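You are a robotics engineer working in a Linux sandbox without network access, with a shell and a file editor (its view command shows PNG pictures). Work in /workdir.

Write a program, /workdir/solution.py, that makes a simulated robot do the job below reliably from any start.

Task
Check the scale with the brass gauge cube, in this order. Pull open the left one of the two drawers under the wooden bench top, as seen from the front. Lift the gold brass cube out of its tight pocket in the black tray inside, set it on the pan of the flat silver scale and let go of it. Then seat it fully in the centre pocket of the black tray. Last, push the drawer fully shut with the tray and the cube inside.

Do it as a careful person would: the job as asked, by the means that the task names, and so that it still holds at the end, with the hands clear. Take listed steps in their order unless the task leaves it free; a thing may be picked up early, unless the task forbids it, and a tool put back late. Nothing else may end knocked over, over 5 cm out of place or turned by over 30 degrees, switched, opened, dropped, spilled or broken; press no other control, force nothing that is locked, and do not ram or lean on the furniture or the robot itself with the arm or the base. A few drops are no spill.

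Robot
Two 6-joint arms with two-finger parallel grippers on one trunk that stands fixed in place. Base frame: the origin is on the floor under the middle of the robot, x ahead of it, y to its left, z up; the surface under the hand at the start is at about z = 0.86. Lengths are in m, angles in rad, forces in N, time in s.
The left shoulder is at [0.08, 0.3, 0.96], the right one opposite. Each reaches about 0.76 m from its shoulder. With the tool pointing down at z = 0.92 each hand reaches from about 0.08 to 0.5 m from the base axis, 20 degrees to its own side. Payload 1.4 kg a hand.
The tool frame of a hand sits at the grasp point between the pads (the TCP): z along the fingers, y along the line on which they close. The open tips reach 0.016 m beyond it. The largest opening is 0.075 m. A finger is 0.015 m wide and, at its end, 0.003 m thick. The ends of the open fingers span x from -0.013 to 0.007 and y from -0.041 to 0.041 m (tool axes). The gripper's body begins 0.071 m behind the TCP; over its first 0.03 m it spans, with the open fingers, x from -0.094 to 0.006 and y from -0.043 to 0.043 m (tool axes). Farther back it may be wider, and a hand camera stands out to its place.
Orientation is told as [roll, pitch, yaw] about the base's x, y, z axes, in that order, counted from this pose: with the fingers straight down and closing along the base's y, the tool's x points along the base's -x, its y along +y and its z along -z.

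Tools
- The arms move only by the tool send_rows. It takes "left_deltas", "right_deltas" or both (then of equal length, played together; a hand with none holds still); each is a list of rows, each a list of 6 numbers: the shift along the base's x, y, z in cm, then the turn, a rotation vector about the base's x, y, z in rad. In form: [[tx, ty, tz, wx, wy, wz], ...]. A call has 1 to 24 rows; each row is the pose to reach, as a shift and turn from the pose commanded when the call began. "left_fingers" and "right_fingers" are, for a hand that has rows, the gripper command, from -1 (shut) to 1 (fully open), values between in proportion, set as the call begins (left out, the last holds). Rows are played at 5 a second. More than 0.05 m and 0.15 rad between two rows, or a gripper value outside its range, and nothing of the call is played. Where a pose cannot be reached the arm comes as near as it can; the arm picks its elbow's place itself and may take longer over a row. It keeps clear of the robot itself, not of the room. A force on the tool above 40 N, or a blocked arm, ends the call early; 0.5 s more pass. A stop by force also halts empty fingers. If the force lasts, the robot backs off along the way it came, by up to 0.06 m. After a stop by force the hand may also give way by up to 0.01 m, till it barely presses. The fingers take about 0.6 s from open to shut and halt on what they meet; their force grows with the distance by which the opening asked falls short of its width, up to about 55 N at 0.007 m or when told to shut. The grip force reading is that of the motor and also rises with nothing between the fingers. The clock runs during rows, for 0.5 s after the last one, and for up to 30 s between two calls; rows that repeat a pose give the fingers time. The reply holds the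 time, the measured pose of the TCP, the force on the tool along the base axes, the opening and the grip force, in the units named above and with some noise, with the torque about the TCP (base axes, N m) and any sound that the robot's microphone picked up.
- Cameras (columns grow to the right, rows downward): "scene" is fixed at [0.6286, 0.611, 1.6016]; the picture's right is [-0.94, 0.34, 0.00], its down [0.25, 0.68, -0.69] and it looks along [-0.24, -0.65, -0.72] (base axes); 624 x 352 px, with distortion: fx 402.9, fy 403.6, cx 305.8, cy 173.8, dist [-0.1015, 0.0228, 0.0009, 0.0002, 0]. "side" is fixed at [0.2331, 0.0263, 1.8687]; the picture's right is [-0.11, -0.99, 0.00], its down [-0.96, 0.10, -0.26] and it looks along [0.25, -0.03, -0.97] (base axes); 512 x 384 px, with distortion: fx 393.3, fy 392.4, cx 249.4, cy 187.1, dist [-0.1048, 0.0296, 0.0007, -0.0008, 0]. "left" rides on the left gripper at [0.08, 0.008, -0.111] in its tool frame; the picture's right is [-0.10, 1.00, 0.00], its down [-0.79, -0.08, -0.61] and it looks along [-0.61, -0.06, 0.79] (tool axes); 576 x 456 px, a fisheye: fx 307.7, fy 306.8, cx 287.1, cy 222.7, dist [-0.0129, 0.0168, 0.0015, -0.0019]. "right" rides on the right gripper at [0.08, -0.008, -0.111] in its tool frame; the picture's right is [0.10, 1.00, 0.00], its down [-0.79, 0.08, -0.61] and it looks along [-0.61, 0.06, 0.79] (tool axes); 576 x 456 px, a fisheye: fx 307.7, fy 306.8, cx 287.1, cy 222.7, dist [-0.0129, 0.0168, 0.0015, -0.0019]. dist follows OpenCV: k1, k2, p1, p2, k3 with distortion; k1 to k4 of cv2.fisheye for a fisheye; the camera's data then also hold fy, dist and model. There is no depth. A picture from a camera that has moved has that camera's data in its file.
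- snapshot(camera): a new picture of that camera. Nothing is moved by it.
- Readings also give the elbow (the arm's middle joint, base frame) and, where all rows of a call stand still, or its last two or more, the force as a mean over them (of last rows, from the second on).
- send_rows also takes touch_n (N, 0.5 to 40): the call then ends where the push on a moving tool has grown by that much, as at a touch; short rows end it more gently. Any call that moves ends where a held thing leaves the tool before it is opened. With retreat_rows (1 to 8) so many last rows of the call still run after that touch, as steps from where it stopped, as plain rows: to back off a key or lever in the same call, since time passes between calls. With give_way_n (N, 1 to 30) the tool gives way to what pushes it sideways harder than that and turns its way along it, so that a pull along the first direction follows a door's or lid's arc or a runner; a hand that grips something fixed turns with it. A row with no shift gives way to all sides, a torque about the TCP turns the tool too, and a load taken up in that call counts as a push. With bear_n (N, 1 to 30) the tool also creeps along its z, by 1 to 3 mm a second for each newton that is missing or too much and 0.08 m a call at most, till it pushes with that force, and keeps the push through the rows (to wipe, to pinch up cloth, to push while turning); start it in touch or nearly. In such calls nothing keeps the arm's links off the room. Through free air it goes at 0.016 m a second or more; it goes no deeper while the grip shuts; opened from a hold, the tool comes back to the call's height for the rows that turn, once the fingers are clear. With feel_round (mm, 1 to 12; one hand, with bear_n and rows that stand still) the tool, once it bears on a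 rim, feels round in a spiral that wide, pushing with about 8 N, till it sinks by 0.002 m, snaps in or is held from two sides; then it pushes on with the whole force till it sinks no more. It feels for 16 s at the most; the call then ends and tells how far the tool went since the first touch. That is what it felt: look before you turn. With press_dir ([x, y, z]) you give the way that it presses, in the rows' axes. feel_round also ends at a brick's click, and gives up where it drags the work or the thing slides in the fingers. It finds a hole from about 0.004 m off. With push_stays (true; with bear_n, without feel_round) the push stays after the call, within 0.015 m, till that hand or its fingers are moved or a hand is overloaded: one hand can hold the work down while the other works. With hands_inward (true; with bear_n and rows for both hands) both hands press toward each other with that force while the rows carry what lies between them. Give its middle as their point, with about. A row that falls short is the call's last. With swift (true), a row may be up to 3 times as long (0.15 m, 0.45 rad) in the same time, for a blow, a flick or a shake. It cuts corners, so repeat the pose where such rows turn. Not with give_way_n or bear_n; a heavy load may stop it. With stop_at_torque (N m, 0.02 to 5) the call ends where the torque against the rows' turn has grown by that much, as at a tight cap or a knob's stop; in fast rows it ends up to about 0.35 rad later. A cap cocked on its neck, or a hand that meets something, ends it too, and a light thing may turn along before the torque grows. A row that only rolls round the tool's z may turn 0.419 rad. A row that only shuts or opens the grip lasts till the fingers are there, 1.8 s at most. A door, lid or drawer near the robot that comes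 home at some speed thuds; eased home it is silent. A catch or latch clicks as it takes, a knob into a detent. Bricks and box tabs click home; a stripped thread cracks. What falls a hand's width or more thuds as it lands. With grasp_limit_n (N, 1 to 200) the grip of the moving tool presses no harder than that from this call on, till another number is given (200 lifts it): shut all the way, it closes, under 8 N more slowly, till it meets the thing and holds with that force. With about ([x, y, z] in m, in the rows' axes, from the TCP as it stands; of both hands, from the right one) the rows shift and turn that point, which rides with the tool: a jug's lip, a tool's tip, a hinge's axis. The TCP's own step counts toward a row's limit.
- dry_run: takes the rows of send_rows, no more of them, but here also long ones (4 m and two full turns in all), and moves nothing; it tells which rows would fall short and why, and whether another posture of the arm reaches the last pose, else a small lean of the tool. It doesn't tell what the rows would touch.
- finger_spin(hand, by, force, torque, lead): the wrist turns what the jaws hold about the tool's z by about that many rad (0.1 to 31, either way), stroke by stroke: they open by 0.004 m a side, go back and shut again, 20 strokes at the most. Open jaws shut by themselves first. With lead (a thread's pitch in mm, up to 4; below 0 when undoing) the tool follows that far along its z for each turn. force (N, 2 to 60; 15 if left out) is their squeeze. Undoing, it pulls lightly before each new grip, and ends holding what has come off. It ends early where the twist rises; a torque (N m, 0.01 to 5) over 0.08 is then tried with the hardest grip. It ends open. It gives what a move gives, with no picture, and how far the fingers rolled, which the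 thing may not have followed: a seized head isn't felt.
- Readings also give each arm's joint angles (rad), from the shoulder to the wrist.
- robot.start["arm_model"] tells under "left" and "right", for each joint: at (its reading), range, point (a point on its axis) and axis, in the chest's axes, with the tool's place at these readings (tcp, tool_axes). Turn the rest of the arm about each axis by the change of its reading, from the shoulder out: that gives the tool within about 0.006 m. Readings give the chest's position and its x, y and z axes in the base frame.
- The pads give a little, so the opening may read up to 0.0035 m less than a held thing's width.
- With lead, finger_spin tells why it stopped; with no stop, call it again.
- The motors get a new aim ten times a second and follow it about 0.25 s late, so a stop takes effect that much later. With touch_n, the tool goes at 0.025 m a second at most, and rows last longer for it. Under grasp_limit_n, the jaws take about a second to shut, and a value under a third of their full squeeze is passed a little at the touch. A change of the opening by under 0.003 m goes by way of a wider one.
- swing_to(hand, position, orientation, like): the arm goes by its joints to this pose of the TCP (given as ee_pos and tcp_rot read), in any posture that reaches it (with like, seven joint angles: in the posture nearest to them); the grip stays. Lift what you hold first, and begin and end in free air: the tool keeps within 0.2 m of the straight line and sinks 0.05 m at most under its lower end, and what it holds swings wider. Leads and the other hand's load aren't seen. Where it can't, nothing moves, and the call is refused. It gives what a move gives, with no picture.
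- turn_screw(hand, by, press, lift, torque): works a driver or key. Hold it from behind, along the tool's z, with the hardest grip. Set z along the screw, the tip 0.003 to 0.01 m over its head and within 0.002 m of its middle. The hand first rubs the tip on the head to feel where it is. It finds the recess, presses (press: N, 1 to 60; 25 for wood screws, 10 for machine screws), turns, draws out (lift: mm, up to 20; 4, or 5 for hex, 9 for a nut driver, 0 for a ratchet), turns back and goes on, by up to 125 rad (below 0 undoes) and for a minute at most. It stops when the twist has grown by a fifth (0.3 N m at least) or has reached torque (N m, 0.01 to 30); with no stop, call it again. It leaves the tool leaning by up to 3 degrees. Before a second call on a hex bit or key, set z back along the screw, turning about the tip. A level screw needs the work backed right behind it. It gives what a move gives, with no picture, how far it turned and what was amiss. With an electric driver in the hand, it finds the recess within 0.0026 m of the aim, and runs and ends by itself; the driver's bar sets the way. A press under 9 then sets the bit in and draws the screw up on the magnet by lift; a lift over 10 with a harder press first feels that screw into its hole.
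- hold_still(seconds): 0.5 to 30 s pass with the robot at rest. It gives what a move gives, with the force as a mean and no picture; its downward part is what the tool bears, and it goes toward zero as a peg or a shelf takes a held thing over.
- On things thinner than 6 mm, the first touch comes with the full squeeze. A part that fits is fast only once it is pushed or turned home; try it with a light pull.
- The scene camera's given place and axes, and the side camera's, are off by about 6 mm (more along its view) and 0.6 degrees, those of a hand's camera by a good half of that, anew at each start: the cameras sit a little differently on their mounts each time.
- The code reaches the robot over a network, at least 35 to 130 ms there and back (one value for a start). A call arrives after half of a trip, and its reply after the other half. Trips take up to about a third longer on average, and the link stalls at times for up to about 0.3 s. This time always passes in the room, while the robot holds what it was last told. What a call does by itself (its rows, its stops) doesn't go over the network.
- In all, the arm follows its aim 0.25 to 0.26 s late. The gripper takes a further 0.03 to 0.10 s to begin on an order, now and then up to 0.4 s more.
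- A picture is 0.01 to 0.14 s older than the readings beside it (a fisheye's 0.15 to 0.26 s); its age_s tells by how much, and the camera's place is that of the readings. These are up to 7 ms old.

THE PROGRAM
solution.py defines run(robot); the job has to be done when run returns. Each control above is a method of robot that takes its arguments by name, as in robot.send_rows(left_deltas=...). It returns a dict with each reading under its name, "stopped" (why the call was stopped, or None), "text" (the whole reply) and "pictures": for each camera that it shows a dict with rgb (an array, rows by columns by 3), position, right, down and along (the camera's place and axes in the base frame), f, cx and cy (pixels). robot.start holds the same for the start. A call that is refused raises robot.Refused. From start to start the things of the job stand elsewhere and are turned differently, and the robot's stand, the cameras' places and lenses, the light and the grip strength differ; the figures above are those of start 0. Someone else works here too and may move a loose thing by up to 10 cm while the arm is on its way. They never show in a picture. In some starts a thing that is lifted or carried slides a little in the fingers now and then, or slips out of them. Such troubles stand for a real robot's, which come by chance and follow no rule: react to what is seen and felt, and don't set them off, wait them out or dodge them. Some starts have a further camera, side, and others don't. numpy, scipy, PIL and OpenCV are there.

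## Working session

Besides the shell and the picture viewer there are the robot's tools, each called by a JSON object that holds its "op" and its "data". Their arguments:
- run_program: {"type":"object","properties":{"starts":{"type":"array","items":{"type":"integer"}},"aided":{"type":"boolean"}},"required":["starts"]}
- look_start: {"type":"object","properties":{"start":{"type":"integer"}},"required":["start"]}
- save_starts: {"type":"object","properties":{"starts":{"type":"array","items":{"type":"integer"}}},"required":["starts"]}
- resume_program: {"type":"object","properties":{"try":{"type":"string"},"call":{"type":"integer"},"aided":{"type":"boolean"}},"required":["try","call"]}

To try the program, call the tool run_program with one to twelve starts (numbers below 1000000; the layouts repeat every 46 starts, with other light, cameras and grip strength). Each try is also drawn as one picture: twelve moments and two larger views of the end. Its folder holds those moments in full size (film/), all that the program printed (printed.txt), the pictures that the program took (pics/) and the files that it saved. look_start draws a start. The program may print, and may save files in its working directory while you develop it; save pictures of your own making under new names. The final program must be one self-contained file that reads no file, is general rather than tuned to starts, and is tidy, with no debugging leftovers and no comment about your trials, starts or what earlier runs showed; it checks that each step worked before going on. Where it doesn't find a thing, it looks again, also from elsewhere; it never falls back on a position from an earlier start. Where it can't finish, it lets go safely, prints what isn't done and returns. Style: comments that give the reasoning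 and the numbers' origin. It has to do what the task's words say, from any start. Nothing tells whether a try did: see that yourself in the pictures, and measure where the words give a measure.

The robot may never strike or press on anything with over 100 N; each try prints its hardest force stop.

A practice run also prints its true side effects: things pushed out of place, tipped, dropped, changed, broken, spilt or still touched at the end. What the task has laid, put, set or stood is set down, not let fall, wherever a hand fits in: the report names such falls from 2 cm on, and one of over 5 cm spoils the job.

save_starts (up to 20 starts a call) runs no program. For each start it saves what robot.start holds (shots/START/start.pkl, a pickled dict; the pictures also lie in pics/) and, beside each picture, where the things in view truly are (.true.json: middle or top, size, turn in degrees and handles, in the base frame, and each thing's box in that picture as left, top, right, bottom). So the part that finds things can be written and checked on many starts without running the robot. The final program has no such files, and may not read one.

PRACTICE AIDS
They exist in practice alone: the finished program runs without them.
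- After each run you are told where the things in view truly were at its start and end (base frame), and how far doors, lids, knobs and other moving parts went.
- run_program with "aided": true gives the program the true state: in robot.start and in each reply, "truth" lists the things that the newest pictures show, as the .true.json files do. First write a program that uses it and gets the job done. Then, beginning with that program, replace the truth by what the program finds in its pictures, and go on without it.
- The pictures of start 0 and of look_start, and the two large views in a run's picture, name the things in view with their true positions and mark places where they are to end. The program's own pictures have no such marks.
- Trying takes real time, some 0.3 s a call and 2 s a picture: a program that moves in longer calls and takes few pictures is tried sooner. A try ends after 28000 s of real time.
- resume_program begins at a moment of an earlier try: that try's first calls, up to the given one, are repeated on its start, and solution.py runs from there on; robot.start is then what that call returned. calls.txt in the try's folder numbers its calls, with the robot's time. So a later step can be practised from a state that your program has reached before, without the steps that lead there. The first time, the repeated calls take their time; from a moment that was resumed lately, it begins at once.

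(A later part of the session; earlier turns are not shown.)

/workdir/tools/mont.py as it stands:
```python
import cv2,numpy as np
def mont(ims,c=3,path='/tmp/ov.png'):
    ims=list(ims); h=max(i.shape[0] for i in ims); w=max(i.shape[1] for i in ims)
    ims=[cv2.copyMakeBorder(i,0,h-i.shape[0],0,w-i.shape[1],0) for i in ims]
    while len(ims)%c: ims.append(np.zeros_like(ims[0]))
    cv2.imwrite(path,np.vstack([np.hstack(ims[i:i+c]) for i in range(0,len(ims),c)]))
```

```bash
cd /workdir && awk '/^#6 /,/^#32 /' runs/061_start1068/log.txt | cut -c1-170 | head -40; echo; awk '/^#138 /,/^#156 /' runs/061_start1077/log.txt | cut -c1-230
```

```text
#6 t=7.5 r travel<park<face_handle n=7 d=[-158.6 -142.3   95. ] p=[0.2398, -0.4387, 1.1003] F=[1.8, -1.2, 4.8] gap=0.075/0.1  
#7 t=11.1 l travel<face_handle<open_drawer n=14 d=[ 209.2 -207.1 -301.2] p=[0.509, 0.0964, 0.7815] F=[-2.1, 1.3, 6.0] gap=0.0499/0.1  
#8 snap left sight_handle<face_handle<open_drawer
   handle err [ 24. -12.  17.] yaw 0.0 lean [ 0.2 -6.7 -1.6]
#9 t=13.8 l settle<open_drawer n=6 d=[ 46.3  -0.2 -31.2] p=[0.554, 0.0924, 0.7499] F=[-1.2, 0.1, 3.0] gap=0.0499/0.0  
#10 t=14.6 l settle<open_drawer n=1 d=[2.4 3.8 1.4] p=[0.5568, 0.0959, 0.7505] F=[-1.8, 1.3, 3.6] gap=0.0499/0.1  
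#11 snap left sight_handle<open_drawer
   handle err [ 24. -14.  17.] yaw 0.0 lean [  1.2 -10.   -0.4]
#12 t=16.3 l settle<open_drawer n=2 d=[18.3  1.9 -3.9] p=[0.5751, 0.0968, 0.7436] F=[-1.6, 1.4, 3.2] gap=0.0499/0.0  
#13 t=18.4 l settle<open_drawer n=7 d=[30.4  1.1 -2.8] p=[0.6069, 0.0982, 0.7492] F=[-3.4, 1.2, 3.5] gap=0.0499/0.0  
#14 t=19.4 l settle<open_drawer n=2 d=[-1.4 -0.3 -8.4] p=[0.6059, 0.0978, 0.7394] F=[-3.0, 2.7, 3.7] gap=0.0499/0.1  
#15 t=23.8 l grip<open_drawer n=8 d=[0. 0. 0.] p=[0.6063, 0.0978, 0.7386] F=[-1.6, 1.9, 2.8] gap=0.0/29.0  
#16 t=25.5 l grip<open_drawer n=4 d=[0. 0. 0.] p=[0.6064, 0.098, 0.7385] F=[-2.3, 0.8, 3.1] gap=0.0351/0.0  
#17 t=26.7 l open_drawer n=3 d=[-50.2   0.6  -2.3] p=[0.5533, 0.1031, 0.7161] F=[3.2, -2.9, -4.6] gap=0.0351/0.0  
PRINT Setback: the fingers missed the handle.
#18 t=28.2 l grip<get_clear n=4 d=[0. 0. 0.] p=[0.5534, 0.104, 0.7149] F=[0.6, 0.9, 0.0] gap=0.0461/0.1  ["left hand out of reach, approached as far as the arm can: row 1
#19 t=29.8 l withdraw<get_clear n=5 d=[-33.4   0.4  35.2] p=[0.5208, 0.1018, 0.7577] F=[2.4, 0.1, -5.4] gap=0.0461/0.1  
#20 snap scene survey_bench<open_drawer
#21 t=31.5 l survey_bench<open_drawer n=4 d=[  0.   0. 120.] p=[0.523, 0.1, 0.8838] F=[2.2, -1.3, -4.3] gap=0.0461/0.0  
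#22 t=35.8 l travel<survey_bench<open_drawer n=17 d=[-220.   195.6  209.9] p=[0.3023, 0.2954, 1.0948] F=[-1.1, 1.2, -2.1] gap=0.0461/0.1  
#23 snap left survey_bench<open_drawer
   bench err [25. -9.  0.] yaw 0.5 lean [  1.2 -10.   -0.4]
#24 t=38.5 l travel<park<face_handle n=6 d=[-60. 140.  20.] p=[0.2406, 0.4368, 1.1154] F=[0.0, -2.4, -5.9] gap=0.0461/0.0  
#25 t=43.6 r travel<face_handle<open_drawer n=21 d=[ 270.   517.6 -321.5] p=[0.5107, 0.0764, 0.781] F=[-3.2, -6.2, 4.6] gap=0.0501/0.0  
#26 snap right sight_handle<face_handle<open_drawer
   handle err [ 10.   3. -17.] yaw 0.5 lean [ 4.8 -1.3 -0.3]
#27 t=46.4 r settle<open_drawer n=6 d=[58.4 -5.1  2.5] p=[0.5676, 0.0734, 0.7874] F=[-3.3, -3.3, 4.6] gap=0.0501/0.0  
#28 snap right sight_handle<open_drawer
   handle err [  9.   9. -18.] yaw 0.5 lean [ 4.9 -1.1  0.1]
#29 t=48.3 r settle<open_drawer n=3 d=[22.7 -3.9 -6.2] p=[0.5904, 0.0697, 0.781] F=[-5.3, -4.6, 4.8] gap=0.0501/0.1  
#30 t=50.5 r settle<open_drawer n=7 d=[29.9  5.9 -4.7] p=[0.62, 0.0766, 0.7771] F=[-8.6, -7.8, 7.3] gap=0.0501/0.0  
#31 t=54.7 r grip<open_drawer n=8 d=[0. 0. 0.] p=[0.6201, 0.0773, 0.7737] F=[-0.8, 1.3, 1.3] gap=0.0111/24.7  
#32 t=59.2 r open_drawer n=19 d=[-330.9   -0.     3.6] p=[0.2944, 0.089, 0.7639] F=[3.3, 2.2, -0.9] gap=0.0117/23.0  

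#138 t=194.9 r lift<release<set_down n=3 d=[5.  2.1 9.2] p=[0.4214, -0.24, 0.7552] F=[2.2, 0.5, -4.1] gap=0.0456/0.2  
#139 t=195.9 r lift<release<set_down n=2 d=[3.2 1.3 6.2] p=[0.4238, -0.2379, 0.7609] F=[0.1, -0.4, -2.5] gap=0.0456/0.1  
#140 t=198.4 r withdraw<release<set_down n=10 d=[-10.8   8.2  89. ] p=[0.4115, -0.2301, 0.8476] F=[1.3, -0.9, -1.5] gap=0.0456/0.0  
#141 snap right take_bearings<release<set_down TRUE cube rel [-1.  1. 12.] yaw 0.0 tilt 0
   bearings drift [-0.3 -0.9  0.8] lean [ 1.3 -1.7 -1.7]  
   spot [ 1.   3.4 11.2] yaw 1.7 lean [-0.  -0.6]
#142 t=202.1 r travel<face<in_pocket n=12 d=[-26.1 -31.7 -29.6] p=[0.3867, -0.2601, 0.8229] F=[2.6, 0.7, -1.3] gap=0.0746/0.1  
#143 snap right take_bearings<in_pocket TRUE cube rel [-1.  1. 12.] yaw 0.0 tilt 0
PRINT Setback: the tray is not where it was.
#144 t=204.3 r travel<face<survey n=3 d=[ 3.2  0.4 62.2] p=[0.3897, -0.2584, 0.8877] F=[-3.0, -0.3, -1.6] gap=0.0746/0.1  
#145 snap right survey<find_missing TRUE cube rel [-1.  1. 12.] yaw 0.0 tilt 0
   spot [-1.6  0.8 16.1] yaw 0.3 lean [-0.7  0.5]
   survey opening 0.38 true 0.3548 tray (array([-184.9, -233.7]), 0) scale [ 126.6 -189.2] ['err [ 6.  4. -7.] yaw 0.5 lean [ 1.3 -0.9 -1.7]']
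#146 t=208.2 r travel<face<in_pocket n=9 d=[ 16.8  41.4 -62.8] p=[0.4095, -0.2174, 0.828] F=[1.7, -0.2, 1.2] gap=0.0746/0.0  
#147 snap right take_bearings<in_pocket TRUE cube rel [-1.  1. 12.] yaw 0.0 tilt 0
   bearings drift [ 1.   8.5 -2.2] lean [ 1.7 -1.9 -1.2]  
#148 t=211.7 r travel<face<in_pocket n=9 d=[-16.9 -35.2  -2.2] p=[0.3898, -0.2528, 0.82] F=[4.6, 1.0, -2.4] gap=0.0746/0.2  
#149 snap right take_bearings<in_pocket TRUE cube rel [-1.  1. 12.] yaw 0.0 tilt 0
PRINT Setback: the tray is not where it was.
#150 t=214.1 r travel<face<survey n=4 d=[ 3.  11.7 62.2] p=[0.3931, -0.2426, 0.8843] F=[-6.9, -2.3, -0.5] gap=0.0746/0.2  
#151 snap right survey<find_missing TRUE cube rel [-1.  1. 12.] yaw 0.0 tilt 0
   spot [-2.7  0.4 17.3] yaw 0.2 lean [-0.8  0.2]
   survey opening 0.38 true 0.3548 tray (array([-185.5, -234.9]), -1) scale [ 126.6 -189.2] ['err [ 5. -1. -7.] yaw 0.5 lean [ 1.2 -1.  -1.2]']
#152 t=217.8 r travel<face<in_pocket n=9 d=[ 24.3  32.7 -60. ] p=[0.4171, -0.2097, 0.8256] F=[-5.6, -3.8, -0.2] gap=0.0746/0.0  
#153 snap right take_bearings<in_pocket TRUE cube rel [-1.  1. 12.] yaw 0.0 tilt 0
   bearings drift [ 1.   5.2 -2.5] lean [ 1.8 -2.1 -0.6]  
#154 t=221.7 r travel<face<in_pocket n=11 d=[-26.9 -44.3  -2.5] p=[0.3907, -0.252, 0.8193] F=[3.9, 1.5, -1.2] gap=0.0746/0.1  
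#155 snap right take_bearings<in_pocket TRUE cube rel [-1.  1. 12.] yaw 0.0 tilt 0
PRINT Setback: the tray is not where it was.
#156 t=224.2 r travel<face<survey n=4 d=[ 3.  11.7 62.2] p=[0.3934, -0.243, 0.8847] F=[-6.2, -1.5, -0.6] gap=0.0746/0.1  
```

```bash
cd /workdir && cat tools/ov.py | head -40; sed -n 30,50p tools/lib.py; echo; cat runs/0[3-6]*/printed.txt | grep -a Setback | sed 's/.*Setback: //' | sort | uniq -c | sort -rn; ls -d runs/0[3-6]* | wc -l; grep -l "missed the handle" runs/0[3-6]*/printed.txt; grep -c "is not where it was" runs/0[4-6]*/printed.txt | grep -v ":0"
```

```text
import sys
exec(open('/workdir/tools/lib.py').read())
run=sys.argv[1]; S=snaps(run); crop=int(sys.argv[2]); ns=[int(x) for x in sys.argv[3:]]
k=(1 if len(ns)>2 else 2) if not crop else max(1,round(220/crop))
ims=[overlay(run,n,k,crop or None,S=S) for n in ns]
h=max(i.shape[0] for i in ims); w=max(i.shape[1] for i in ims)
ims=[cv2.copyMakeBorder(i,0,h-i.shape[0],0,w-i.shape[1],0) for i in ims]
c=min(len(ims),3 if not crop else 4)
while len(ims)%c: ims.append(np.zeros_like(ims[0]))
cv2.imwrite('/tmp/ov.png',np.vstack([np.hstack(ims[i:i+c]) for i in range(0,len(ims),c)]))
def snaps(run):
    out={}; L=load(run); s0=L[0][4]
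    if 'left' not in s0.get('pictures',{}): s0=dict(L[1][4]); s0['pictures']={**L[2][4]['pictures'],**L[3][4]['pictures']}
    mount={sd:Arm.camera_pose(s0['pictures'][sd]).inverse()@Pose(np.array(s0[sd+'_ee_pos']),Rotation.from_euler('xyz',s0[sd+'_tcp_rot']).as_matrix()@TOOL_DOWN) for sd in SIGN}
    for t,sd,n,last,r in L:
        if t!='start' and r.get('pictures'):
            if sd in SIGN:
                tool=Arm.camera_pose(r['pictures'][sd])@mount[sd]
                out[n]=(t,lambda r=r,sd=sd,tool=tool,last=last: View(r['pictures'][sd],tool,last[sd+'_finger_gap']),r)
            else: out[n]=(t,lambda r=r,sd=sd: View(r['pictures'][sd]),r)
    return out
def refer(v,tool): v.refer_to(v.tool@tool.inverse())
def overlay(run,n,k=2,crop=None,gamma=.7,S=None):
    S=S or snaps(run); v=S[n][1](); im=big(v,k,gamma); c=None
    for m,name,a,r,t0,t1 in fits(run):
        if m!=n or r is None: continue
        refer(v,t1)
        if name=='find_tray':
            wire(im,v,r,(-.068,-.068,-.011),(.068,.068,0),(0,255,0),k); wire(im,v,r,(-.014,-.014,0),(.014,.014,0),(0,255,255),k)
        if name=='find_scale': wire(im,v,r,(-.11,-.085,0),(.11,.085,0),(0,255,0),k)
        if name=='find_cube': wire(im,v,r,[-CUBE/2]*3,[CUBE/2]*3,(255,0,0),k); c=v.project(r.p)

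     57 the cube has slipped out of the fingers.
     35 the tray is not where it was.
     24 no grip on the cube is within reach.
     22 the tray has been moved.
     10 the scale has been moved.
      7 the cube is not where it was.
      5 the scale is not where it was.
      5 the hand was stopped on its way to the cube.
      3 the fingers missed the handle.
      3 the fingers have only the top of the cube.
      3 the fingers did not close squarely on the cube.
      3 the cube's corner is not in the pocket.
      2 the cube's place has turned out to be beyond reach.
      1 the right arm finds no free way.
      1 the hand was stopped on its way with the cube.
      1 the drawer did not come out with the hand.
160
runs/045_start1022/printed.txt
runs/056_start1068/printed.txt
runs/061_start1068/printed.txt
runs/041_start38/printed.txt:7
runs/042_start38/printed.txt:3
runs/044_start1013/printed.txt:13
runs/044_start1015/printed.txt:3
runs/045_start1015/printed.txt:1
runs/045_start1018/printed.txt:1
runs/050_start1029/printed.txt:1
runs/054_start1053/printed.txt:1
runs/055_start1064/printed.txt:1
runs/056_start1073/printed.txt:1
runs/056_start1077/printed.txt:3
runs/061_start1077/printed.txt:7
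```

```bash
cd /workdir && ls && cat build.sh && wc -l src/*.py && md5sum solution.py solution_final_v14.py && diff -r src src_v14; ls runs | tail -20
```

```text
build.sh
final.py
pics
runs
shots
solution.py
solution_final_v14.py
src
src_v1
src_v10
src_v11
src_v12
src_v13
src_v14
src_v2
src_v3
src_v4
src_v5
src_v6
src_v7
src_v8
src_v9
start0
tools
cd /workdir; cat src/[0-9][0-9]_*.py > final.py; if [ "$1" = final ]; then cp final.py solution.py; else cat final.py tools/devlog.py > solution.py; fi; python3 -c "import solution"
  101 src/10_geometry.py
   28 src/20_world.py
  284 src/30_vision.py
  118 src/35_finding.py
   99 src/36_bench.py
   82 src/40_arm.py
  138 src/50_room.py
  257 src/60_motion.py
  119 src/70_plan.py
  122 src/72_transfer.py
  530 src/80_job.py
   18 src/90_run.py
 1896 total
7cdd2dc440ecc1acf4946f73147cdaeb  solution.py
11f419c83a33d1b70861d3f904dc41cd  solution_final_v14.py
diff -r src/60_motion.py src_v14/60_motion.py
211c211,212
<             toll = 1.0
---
>             # The readings may be 0.02 m off, so coming within 0.05 m begins to cost.
>             toll = 1 + (np.maximum(0.05 - clear, 0) / 0.01) ** 2 + 200 * (clear < 0)
213,214c214
<                 load = self.bench.local(P - SAG - CUBE / 2 * UP)  # it hangs below the fingertips
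<                 clear = np.minimum(clear, distance(load, BENCH[:1]) - CUBE * np.sqrt(3) / 2)
---
>                 load = self.bench.local(P)
218,219d217
<             # The readings may be 0.02 m off, so coming within 0.05 m begins to cost.
<             toll += (np.maximum(0.05 - clear, 0) / 0.01) ** 2 + 200 * (clear < 0)
057_start1087
057_start1088
057_start1089
058_start1090
058_start1091
058_start1092
058_start1093
058_start1094
058_start1095
058_start1096
058_start1097
058_start1098
058_start1099
059_start1099
060_start1099
061_start1068
061_start1069
061_start1077
061_start1078
061_start1099
```

```bash
cd /workdir && cat src/10_geometry.py src/20_world.py src/30_vision.py src/35_finding.py
```

```text
"""Check the scale with the brass gauge cube: open the left drawer, set the cube on the
scale's pan, seat it in the tray's centre pocket, and shut the drawer.

The arms' readings are off by far more than the pocket's play, so the hands' cameras steer all
fine work.  Known outlines (bench front, handle, tray, scale, cube) are fitted to each picture,
and the arm's reckoning is set right by them.  Each step is checked by sight, grip or sound,
and is taken up again from a fresh look if the cube slips or a thing has been moved.
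"""

import copy
import itertools
import time
from typing import NamedTuple

import cv2
import numpy as np
from scipy.spatial.transform import Rotation

# ---------------------------------------------------------------------------
# Poses
# ---------------------------------------------------------------------------

DEG = np.pi / 180
FORWARD, LEFTWARD, UP = np.eye(3)
TOOL_DOWN = np.diag([-1.0, 1.0, -1.0])  # the tool's axes at roll = pitch = yaw = 0


def about(axis, angle):
    """Rotation matrices about axis 0, 1 or 2, for one angle or an array of them."""
    angle = np.asarray(angle, float)
    i, j = (axis + 1) % 3, (axis + 2) % 3
    R = np.zeros(angle.shape + (3, 3))
    R[..., axis, axis] = 1
    R[..., i, i] = R[..., j, j] = np.cos(angle)
    R[..., j, i] = np.sin(angle)
    R[..., i, j] = -np.sin(angle)
    return R


def turn(vector):
    return Rotation.from_rotvec(np.array(vector, float)).as_matrix()


def turn_vector(R):
    return Rotation.from_matrix(R).as_rotvec()


def unit(vectors):
    return vectors / np.maximum(np.linalg.norm(vectors, axis=-1, keepdims=True), 1e-12)


def wrapped(angle, period=2 * np.pi):
    return (angle + period / 2) % period - period / 2


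class Pose(NamedTuple):
    """A frame: its origin p, and its axes as the columns of R."""
    p: np.ndarray
    R: np.ndarray

    def place(self, points):
        return np.asarray(points, float) @ self.R.T + self.p

    def local(self, points):
        return (np.asarray(points, float) - self.p) @ self.R

    def __matmul__(self, other):
        return Pose(self.place(other.p), self.R @ other.R)

    def inverse(self):
        return Pose(-self.p @ self.R, self.R.T)

    def shifted(self, by):
        return Pose(self.p + by, self.R)

    @property
    def yaw(self):
        return np.arctan2(self.R[1, 0] - self.R[0, 1], self.R[0, 0] + self.R[1, 1])


def upright(p, yaw=0.0):
    return Pose(np.array(p, float), about(2, yaw))


ORIGIN = upright((0, 0, 0))


def pivoted(point, R):
    """The motion that turns by R about this point."""
    return Pose(point - R @ point, R)


def pointing(yaw, tilt):
    """Tool axes with the fingers tilted from straight down toward the heading yaw.
    The jaws close level, and the hand's camera hangs on the side opposite the heading."""
    return about(2, yaw) @ about(1, -np.asarray(tilt)) @ TOOL_DOWN


def corners(low, high):
    return np.array(list(itertools.product(*zip(low, high))), float)


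# ---------------------------------------------------------------------------
# Measured sizes of the things (m).  Where they stand is always found in the pictures.
# ---------------------------------------------------------------------------

# The bench's frame lies on the floor under the middle of the shut left handle:
# x runs into the bench, y to the left as seen from the front.
BENCH_TOP, SLAB_BOTTOM = 0.86, 0.825
BENCH_EDGE = -0.016                     # the top overhangs the handle by this much
BENCH_LEFT_END = 0.446
HANDLE_HEIGHT, HANDLE_LENGTH = 0.758, 0.128
PANEL_FRONT, PANEL_BACK = 0.037, 0.055  # the two faces of the drawer's front panel
PANEL_BOTTOM, PANEL_TOP = 0.70, 0.815
RAIL_FRONT, RAIL_BOTTOM = 0.067, 0.68   # the frame's rail under the drawers
DRAWER_HALF_WIDTH = 0.33                # to the inner faces of its side walls
DRAWER_FLOOR, WALL_TOP = 0.707, 0.795
DRAWER_TRAVEL = 0.445

CUBE, CUBE_ROUNDING = 0.025, 0.001
CUBE_DARK_RIM = 0.0003                  # so much of its rounded edges does not show as gold
# The tray's frame lies in the middle of its top face; it has 3 x 3 pockets.
TRAY_SIDE, TRAY_THICKNESS = 0.136, 0.011
POCKET_PITCH, POCKET_SIDE, POCKET_DEPTH = 0.042, 0.028, 0.003
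TRAY_TOP = DRAWER_FLOOR + TRAY_THICKNESS
# The scale's frame lies in the middle of its top face, with x away from the display.
SCALE_SIZE, SCALE_TOP, SCALE_PLATE = (0.22, 0.17), 0.878, 0.004
PAN_MIDDLE, PAN_SIZE = np.array([0.018, 0.0, 0.0]), np.array([0.146, 0.14])


# ---------------------------------------------------------------------------
# Pictures
# ---------------------------------------------------------------------------

# The corners of one finger in the tool's frame, with y counted from its pad.
FINGER = np.array([[0.007, 0, 0.016], [-0.013, 0, 0.016], [0.007, 0.003, 0.016],
                   [-0.013, 0.003, 0.016], [0.007, 0.022, -0.045], [-0.032, 0, -0.014],
                   [0.007, 0, -0.058], [0.007, 0.022, -0.058], [-0.09, 0, -0.038],
                   [-0.09, 0.022, -0.038]])


class View:
    """One picture, with the place of its camera and of the tool that carries that.  These
    start out as the robot reckons them; for a fixed camera the base stands for the tool."""

    def __init__(self, picture, tool=ORIGIN, gap=None):
        self.tool = tool
        self.eye = np.array(picture["position"], float)
        self.axes = np.array([picture[name] for name in ("right", "down", "along")], float)
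        self.focal = np.array([picture["f"], picture.get("fy", picture["f"])])
        self.middle = np.array([picture["cx"], picture["cy"]])
        self.dist = np.r_[picture.get("dist", []), np.zeros(5)][:5]
        self.fisheye = picture.get("model") == "fisheye"
        rgb = cv2.GaussianBlur(picture["rgb"].astype(np.float32), (0, 0), 0.6)
        self.free = np.pad(np.ones((rgb.shape[0] - 6, rgb.shape[1] - 6), np.float32), 3)
        if self.fisheye:  # the lens leaves the picture's corners black
            rows, columns = np.indices(self.free.shape)
            self.free[np.hypot(columns - self.middle[0], rows - self.middle[1]) > 315] = 0
        # Over a quarter of any picture is grey (gripper, drawer, floor): that shows its cast.
        red, _, blue = rgb[self.free > 0].T + 1
        cast = np.sqrt(np.percentile(red / blue, 25))
        self.rgb = rgb * np.float32([1 / cast, 1, cast])
        red, green, blue = np.moveaxis(self.rgb, -1, 0)
        # Shadows scale a picture, so edges are weighed by ratios: the log of the
        # brightness, and the share of red over blue (0 for grey, 0.2 for wood).
        self.light = np.log((red + green + blue) / 3 + 8)
        self.warmth = (red - blue) / (red + blue + 16)
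        self.wood = np.log(np.maximum(red - blue, 0) + 25)
        self.whole = self.free.copy()
        if gap is not None:
            for side in (1, -1):
                self.hide(tool.place((FINGER + [0, gap / 2, 0]) * [1, side, 1]))
            self.hide(tool.place(corners((-0.094, -0.06, -0.11), (0.007, 0.06, -0.055))))

    def refer_to(self, frame):
        """From now on, tell this view in another frame (which is given in the present one)."""
        self.eye, self.axes = frame.local(self.eye), self.axes @ frame.R
        self.tool = frame.inverse() @ self.tool

    def project(self, points):
        x, y, z = np.moveaxis((np.asarray(points, float) - self.eye) @ self.axes.T, -1, 0)
        k = self.dist
        if self.fisheye:
            radius = np.maximum(np.hypot(x, y), 1e-9)
            angle = np.arctan2(radius, z)
            s = angle * (1 + np.polyval([k[3], k[2], k[1], k[0], 0], angle ** 2)) / radius
            flat, ahead = np.stack([x * s, y * s], -1), angle < 1.7
        else:
            x, y = x / np.maximum(z, 1e-3), y / np.maximum(z, 1e-3)
            r2 = x * x + y * y
            s = 1 + np.polyval([k[4], k[1], k[0], 0], r2)
            flat = np.stack([x * s + 2 * k[2] * x * y + k[3] * (r2 + 2 * x * x),
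                             y * s + 2 * k[3] * x * y + k[2] * (r2 + 2 * y * y)], -1)
            ahead = (z > 0.01) & (r2 < 2.5)
        return np.where(ahead[..., None], flat * self.focal + self.middle, -1000.0)

    def ray(self, pixel):
        K = np.array([[self.focal[0], 0, self.middle[0]], [0, self.focal[1], self.middle[1]],
                      [0, 0, 1]])
        pixel = np.array(pixel, float).reshape(1, 1, 2)
        flat = (cv2.fisheye.undistortPoints(pixel, K, self.dist[:4]) if self.fisheye
                else cv2.undistortPoints(pixel, K, self.dist))
        return unit(np.r_[flat.ravel(), 1] @ self.axes)

    def covers(self, points):
        return sample(self.whole, self.project(np.atleast_2d(points))).min() > 0

    def hide(self, solid, rim=6):
        """Mark what lies behind a convex solid as unusable; the rim (px) allows for
        the camera's seat on its mount."""
        mix = np.linspace(0, 1, 6)[:, None, None, None]  # a fisheye bends the edges
        pixels = self.project(mix * solid + (1 - mix) * solid[:, None]).reshape(-1, 2)
        pixels = pixels[pixels[:, 0] > -1000].round().astype(np.int32)
        if len(pixels):
            hull = cv2.convexHull(pixels)
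            cv2.fillConvexPoly(self.free, hull, 0)
            cv2.polylines(self.free, [hull], True, 0, 2 * rim + 1)


def sample(image, pixels):
    """The image's values at an array of (column, row) pairs; zero outside it."""
    grid = np.asarray(pixels, np.float32).reshape(len(pixels), -1, 2)
    values = cv2.remap(image, grid, None, cv2.INTER_LINEAR)
    return values.reshape(pixels.shape[:-1] + image.shape[2:])


def find_rectangle(view, image, step, size, guess, span, yaws, cell=0.002):
    """Search the level plane through guess for a rectangle that is lower in image than its
    surroundings, by about step.  Gives its pose and the share of its outline that shows."""
    half = np.round(np.array(size) / 2 / cell).astype(int)
    strip, count = 4, int(span / cell)
    x, y = [np.arange(-n, n + 1) * cell for n in half + count + strip]
    grid = np.stack(np.broadcast_arrays(x[:, None], y, 0.0), -1)
    best = (guess, 0.0)
    for yaw in yaws:
        frame = upright(guess.p, guess.yaw + yaw)
        pixels = view.project(frame.place(grid))
        values, free = sample(image, pixels), sample(view.free, pixels)
        score = 0
        for axis, side in itertools.product((0, 1), (1, -1)):
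            out, back = (np.roll(values, -s * side * strip // 2, axis) for s in (1, -1))
            rise = np.clip((out - back) / step, -0.5, 1)
            rise *= np.roll(free, strip // 2, axis) * np.roll(free, -strip // 2, axis)
            length = 2 * half[1 - axis] + 1
            along = cv2.blur(rise, (length, 3) if axis == 0 else (3, length))
            score = score + np.roll(along, -side * half[axis], axis) / 4
        inner = tuple(slice(n + strip, -n - strip) for n in half)
        at = np.unravel_index(np.argmax(score[inner]), score[inner].shape)
        if score[inner][at] > best[1]:
            best = (Pose(frame.place(grid[inner][at]), frame.R), float(score[inner][at]))
    return best


def edge(start, end, rising, step, count, layer=0):
    """Rows of (point, direction, the way in which the image rises across it, usual rise,
    layer of the image in which it shows)."""
    start, end = np.array(start, float), np.array(end, float)
    points = start + (np.arange(count)[:, None] + 0.5) / count * (end - start)
    return np.c_[points, np.tile(np.r_[unit(end - start), rising, step, layer], (count, 1))]


def edge_profiles(view, image, usable, edges, pose, reach):
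    """For each edge point in view: how clear an edge (0 to 1) lies at each half pixel across
    it, out to reach, and how many pixels it moves across by a shift and a turn of the model."""
    points, usual, layers = edges[:, :3], edges[:, 9:10], edges[:, 10].astype(int)
    pixels = view.project(pose.place(points))
    nudged = view.project(pose.place(points[:, None] + 1e-4 * np.eye(3)))
    jacobian = (nudged - pixels[:, None]) / 1e-4
    along, rising = (np.einsum("nk,nkp->np", edges[:, k:k + 3], jacobian) for k in (3, 6))
    along = unit(along)
    across = unit(rising - along * np.sum(rising * along, -1, keepdims=True))
    line = pixels[:, None] + np.arange(-reach - 1, reach + 1.01, 0.5)[:, None] * across[:, None]
    profile = sample(image, line + along[:, None]) + sample(image, line - along[:, None])
    profile = np.atleast_3d(profile)[np.arange(len(edges)), :, layers]
    free = sample(usable, line) > 0.99
    rise = np.maximum(profile[:, 4:] - profile[:, :-4], 0) * free[:, 4:] * free[:, :-4] / 2
    seen, slopes = free[:, 2 * reach + 2], np.einsum("nkp,np->nk", jacobian, across)
    # The ratio keeps a harsh edge from outweighing faint ones, and leaves each peak in place.
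    clear = np.float32(rise / (rise + usual / 2))
    return clear[seen], np.c_[slopes, np.cross(points, slopes)][seen]


def fit_edges(view, image, edges_from, guess, shift, lean, reach, usable=None):
    """Move a model from guess until its edges lie on the picture's.  shift and lean say how
    far off the guess may be, per axis of the model, and reach how far that is in pixels.
    A swarm of poses is scattered ever less widely over ever less blurred edges, and the best
    are kept.  Gives the pose and its support, the share of its edge points that show."""
    spread = np.r_[np.broadcast_to(shift, 3), np.broadcast_to(lean, 3)]
    random, swarm = np.random.default_rng(0), np.zeros((40, 6))
    for blur in np.geomspace(reach / 4, 0.15, 18):
        change = swarm[0]
        pose = guess @ Pose(change[:3], turn(change[3:]))
        clear, slopes = edge_profiles(view, image, view.free if usable is None else usable,
                                      edges_from(pose.local(view.eye)), pose, reach)
        if len(clear) < 15:
            return guess, 0.0
        width = 2 * int(blur) + 1
        table = cv2.blur(cv2.dilate(clear, np.ones((1, width))), (width, 1))
        stiffness = slopes.T @ slopes / len(slopes) / blur ** 2 + np.diag(spread ** -2.0)
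        steps = random.multivariate_normal(np.zeros(6), np.linalg.inv(stiffness), (20, 40))
        swarm = (swarm + steps * np.linspace(0, 1.5, 20)[:, None, None]).reshape(-1, 6)
        columns = 2 * ((swarm - change) @ slopes.T + reach)
        cells = np.stack(np.broadcast_arrays(columns, np.arange(len(clear))), -1)
        scores = sample(table, cells).mean(1)
        swarm = swarm[np.argsort(0.002 * np.sum((swarm / spread) ** 2, 1) - scores)[:40]]
    change = swarm.mean(0)
    return guess @ Pose(change[:3], turn(change[3:])), float(np.mean(clear[:, 2 * reach] > 0.4))


def slide_edges(view, image, edges, shifts, yaws=(0.0,), width=0.002, pivot=None):
    """Try a model at each shift, and at each yaw about pivot or the tool.  Gives the pose at which
    its edges show best, and how well, from 0 to 1; edges mostly out of view count for less."""
    best = (ORIGIN, 0.0)
    for yaw in yaws:
        frame = pivoted(view.tool.p if pivot is None else pivot, about(2, yaw))
        points = edges[:, :3] + shifts[:, None]
        high, low = (view.project(frame.place(points + sign * width * edges[:, 6:9]))
                     for sign in (1, -1))
        seen = sample(view.free, high) * sample(view.free, low)
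        rise = np.tanh((sample(image, high) - sample(image, low)) / edges[:, 9])
        scores = np.sum(rise * seen, 1) / np.maximum(seen.sum(1), len(edges) / 3)
        if scores.max() > best[1]:
            best = (frame @ upright(shifts[np.argmax(scores)]), float(scores.max()))
    return best


SIDES = [(np.array([x, y, 0.0]), np.array([-y, x, 0.0]))
         for x, y in ((1, 0), (0, 1), (-1, 0), (0, -1))]  # (outward, along) of a square


def tray_outline(eye):
    """The dark tray against the lighter floor.  Its sides and its pockets' walls are darker
    still, where they face the eye; from above, the pockets' other rims show as faint lines."""
    edges, half, pixel = [], TRAY_SIDE / 2, np.linalg.norm(eye) / 300  # the focal length is 307 px
    for out, along in SIDES:
        def add(middle, reach, *rest):
            edges.append(edge(middle - along * reach, middle + along * reach, *rest))

        add(out * half, half, -out if eye @ out > half else out, 0.15, 20)
        if eye @ out > half:
            add(out * half - TRAY_THICKNESS * UP, half, out, 0.15, 20)
        for row, column in itertools.product((-1, 0, 1), repeat=2):
            rim = POCKET_PITCH * np.array([row, column, 0]) - out * POCKET_SIDE / 2
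            if POCKET_DEPTH * unit(eye - rim) @ out > pixel:
                add(rim - POCKET_DEPTH * UP, 0.45 * POCKET_SIDE, out, 0.15, 4)
                add(rim, 0.45 * POCKET_SIDE, -out, 0.15, 4)
            elif unit(eye)[2] > 0.6:
                for rising in (out, -out):
                    add(rim + pixel * rising, 0.45 * POCKET_SIDE, rising, 0.04, 2)
    return np.vstack(edges)


def scale_outline(eye):
    """The grey plate against the wood, without its rounded corners."""
    edges, half = [], np.r_[np.array(SCALE_SIZE) / 2, 0]
    for out, along in SIDES:
        middle = out * half - UP * SCALE_PLATE * (eye @ out > abs(out @ half))
        reach = along * (abs(along @ half) - 0.02)
        edges.append(edge(middle - reach, middle + reach, out, 0.05, 24))
    return np.vstack(edges)


def gold_patches(view):
    """Middles and areas (px) of the patches that have the colour of brass: both red and
    green far above blue.  On this measure wood stays under 0.22 and brass is over 0.35."""
    red, green, blue = np.moveaxis(view.rgb, -1, 0)
    gold = (np.minimum(red, 1.1 * green) - blue) / (red + blue + 16) * (red > 0.97 * green)
    _, labels, stats, _ = cv2.connectedComponentsWithStats((gold > 0.27).astype(np.uint8))
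    patches = []
    for label in np.flatnonzero(stats[1:, cv2.CC_STAT_AREA] >= 12) + 1:
        # A glint bleaches part of a face, so take the patch's convex hull.
        hull = cv2.convexHull(cv2.findNonZero((labels == label).astype(np.uint8)))
        moments = cv2.moments(hull)
        if moments["m00"] > 0:
            patches.append((np.array([moments["m10"], moments["m01"]]) / moments["m00"],
                            moments["m00"] + cv2.arcLength(hull, True) / 2))
    return patches


def fit_cube(view, guess, shift, lean):
    """Fit the cube's outline, and the creases between its faces, to the picture."""
    red, green, blue = np.moveaxis(view.rgb, -1, 0)
    radius = np.linalg.norm(view.project(guess.p + CUBE * view.axes[0]) - view.project(guess.p))
    angles = np.linspace(0, 2 * np.pi, 60)
    ring = view.project(guess.p) + 1.1 * radius * np.c_[np.cos(angles), np.sin(angles)]
    # Linear in the colours, so that blur does not shift its edges, and at most zero on the
    # background.  A face that mirrors a lamp turns white, and counts by its brightness.
    warmth = max(np.percentile(sample(view.warmth, ring), 85), 0.1)
    gold = np.maximum(red - blue - warmth * (red + blue),
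                      0.6 * (green - 1.6 * np.percentile(sample(green, ring), 80)))
    normals = np.vstack([np.eye(3), -np.eye(3)])
    top = np.argmax(normals @ guess.R[2])

    def cube_edges(eye):
        facing = np.sum(unit(eye - normals * CUBE / 2) * normals, 1)
        edges = []
        for a, b in itertools.permutations(range(6), 2):
            along, out = np.cross(normals[a], normals[b]), normals[a] + normals[b]
            if facing[a] < 0 or not along.any():
                continue
            axis, half = out * (CUBE / 2 - CUBE_ROUNDING - CUBE_DARK_RIM), along * CUBE * 0.42
            if facing[b] < 0:
                sideways = unit(np.cross(eye - axis, along))
                middle = axis + CUBE_ROUNDING * sideways * np.sign(sideways @ out)
                edges.append(edge(middle - half, middle + half, -out, 12, 8))
            elif a == top and min(facing[a], facing[b]) > 0.2:
                # The lamps glint along the top's rounded edges, above the duller sides.
                middle = out * (CUBE / 2 - CUBE_DARK_RIM)
                edges.append(edge(middle - half, middle + half, normals[a] - normals[b], 30, 8, 1))
        return np.vstack(edges)

    return fit_edges(view, np.dstack([gold, green]), cube_edges, guess, shift, lean,
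                     int(0.4 * radius) + 3, view.whole)


# ---------------------------------------------------------------------------
# Finding the things.  Poses go in and come out in the frame that the view is told in.
# ---------------------------------------------------------------------------

def find_flat(view, image, step, size, outline, guess, span):
    """Fit a flat thing that lies at guess, or within span of it: (pose, support)."""
    # A hand's camera is up to some centimetres and degrees off its reckoned pose.
    starts = [guess] + [find_rectangle(view, image, step, size, guess.shifted(rise * UP), span,
                                       np.arange(-40, 46, 10) * DEG, max(size) / 70)[0]
                        for rise in (-0.025, 0, 0.025) if span]
    reach = int(np.clip(0.025 * view.focal[0] / np.linalg.norm(guess.p - view.eye), 8, 48))
    fits = [fit_edges(view, image, outline, start, 0.015 if span else 0.008, 3 * DEG, reach)
            for start in starts]

    def merit(fit):
        """Other lines may match too, but as a rule at a wrong height, aslant, or elsewhere."""
        shift, axes = guess.inverse() @ fit[0]
        return (fit[1] - 4 * abs(shift[2]) - np.linalg.norm(axes[:2, 2])
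                - 0.12 * (np.linalg.norm(shift[:2]) > 0.025))

    return max(fits, key=merit)


def find_tray(view, guess, span):
    """The cubes in it hide up to a third of its edges."""
    pose, support = find_flat(view, view.light, 0.25, [TRAY_SIDE] * 2, tray_outline, guess, span)
    return pose if support > 0.6 else None


def find_scale(view, guess, span):
    """Other things on the bench may match three of its sides, so nearly all must show."""
    # Blue things are cooler than the wood too, and must not pass for the grey plate.
    image = np.where(cv2.erode(view.warmth, np.ones((5, 5))) < -0.18, np.float32(0.3), view.warmth)
    pose, support = find_flat(view, image, 0.12, SCALE_SIZE, scale_outline, guess, span)
    return pose if support > 0.85 else None


def find_cube(view, guess, span, lean, yaws=(0,)):
    """Look for the cube within span of guess, and turned from it by about lean, per axis,
    around one of yaws (degrees).  Its range comes from its apparent size, to about 2 %."""
    best, up = (None, 0.6), guess.R[:, 2]
    for pixel, area in gold_patches(view):
        ray = view.ray(pixel)
        way = up if ray @ up < -0.3 else ray  # a flat view cannot be ranged by the height
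        reach = (guess.p - view.eye) @ way / (ray @ way)
        middle = view.eye + reach * ray
        face = (view.focal[0] * CUBE / reach) ** 2
        if reach < 0 or np.linalg.norm(middle - guess.p) > span or not 0.15 < area / face < 3:
            continue
        for yaw in yaws:
            cube, support = fit_cube(view, Pose(middle, guess.R @ about(2, yaw * DEG)),
                                     0.06 * reach, lean)
            # Other yellow things fit only at a range that puts them at the wrong height.
            if support > best[1] and abs((cube.p - guess.p) @ up) < 0.04:
                best = (cube, support)
    return best[0]


def is_seated(views, place):
    """Whether the cube sits flat in the pocket, where its pose would be place, by views from
    two sides.  With one edge on the rim it would lean by at least 7 degrees; it can lie flat
    on the rim only if it is far off the pocket, or turned by over 10 degrees."""
    ways, leans = [], []
    for view in views:
        cube = find_cube(view, place, 0.025, 6 * DEG)
        if cube is None:
            return False
        sight = unit(cube.p - view.eye)
        if (np.linalg.norm(np.cross(cube.p - place.p, sight)) > 0.004
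                or abs(wrapped(cube.yaw - place.yaw, np.pi / 2)) > 9 * DEG):
            return False
        # A lean across the line of sight shows to a degree, one along it only to three; and
        # since the rim hides its foot, the cube seems to lean toward the camera by 1.5 degrees.
        along = unit(sight * [1, 1, 0])
        ways += [along / 3, np.cross(UP, along)]
        leans += [way @ (cube.R[:, 2] + 1.5 * DEG * along) for way in ways[-2:]]
    return np.linalg.norm(np.linalg.lstsq(ways, leans, rcond=None)[0]) < 3.8 * DEG


def squared(pose, like):
    """The one of a square thing's four poses that is turned least from like."""
    quarters = np.round((like.inverse() @ pose).yaw / (np.pi / 2))
    return Pose(pose.p, pose.R @ about(2, -quarters * np.pi / 2))


# Finding the bench.  Each of these refers the view to the bench's frame, as far as it can.

SHIFTS = np.arange(-0.04, 0.041, 0.002)[:, None]


def register_level(view, seen, height):
    """By a thing that was seen with this pose, but is known to lie level at this height."""
    level = pivoted(view.tool.p, seen.R @ about(2, -seen.yaw))
    view.refer_to(level @ upright((level.local(seen.p)[2] - height) * UP))


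def register_top(view, least):
    """By the front edge of the wooden top, if at least this share of it shows."""
    height = SLAB_BOTTOM if view.eye[0] < BENCH_EDGE else BENCH_TOP
    slab = edge((BENCH_EDGE, -0.4, height), (BENCH_EDGE, 0.4, height), (1, 0, 1), 0.08, 80)
    pose, score = slide_edges(view, view.warmth, slab, SHIFTS * FORWARD,
                              np.arange(-5, 5.1, 0.5) * DEG)
    if score > least:
        view.refer_to(pose)


def register_walls(view, opening):
    """By the open drawer's side walls: their inner faces are darker than tops and floor."""
    front, walls = PANEL_BACK - opening + 0.03, []
    for side in (1, -1):
        y = side * DRAWER_HALF_WIDTH
        walls += [edge((front, y, WALL_TOP), (-0.04, y, WALL_TOP), (0, side, 0), 0.1, 30),
                  edge((front, y, DRAWER_FLOOR), (-0.04, y, DRAWER_FLOOR), (0, -side, 0), 0.1, 30)]
    pose, score = slide_edges(view, view.light, np.vstack(walls), SHIFTS * LEFTWARD)
    if score > 0.4:
        view.refer_to(pose)
```

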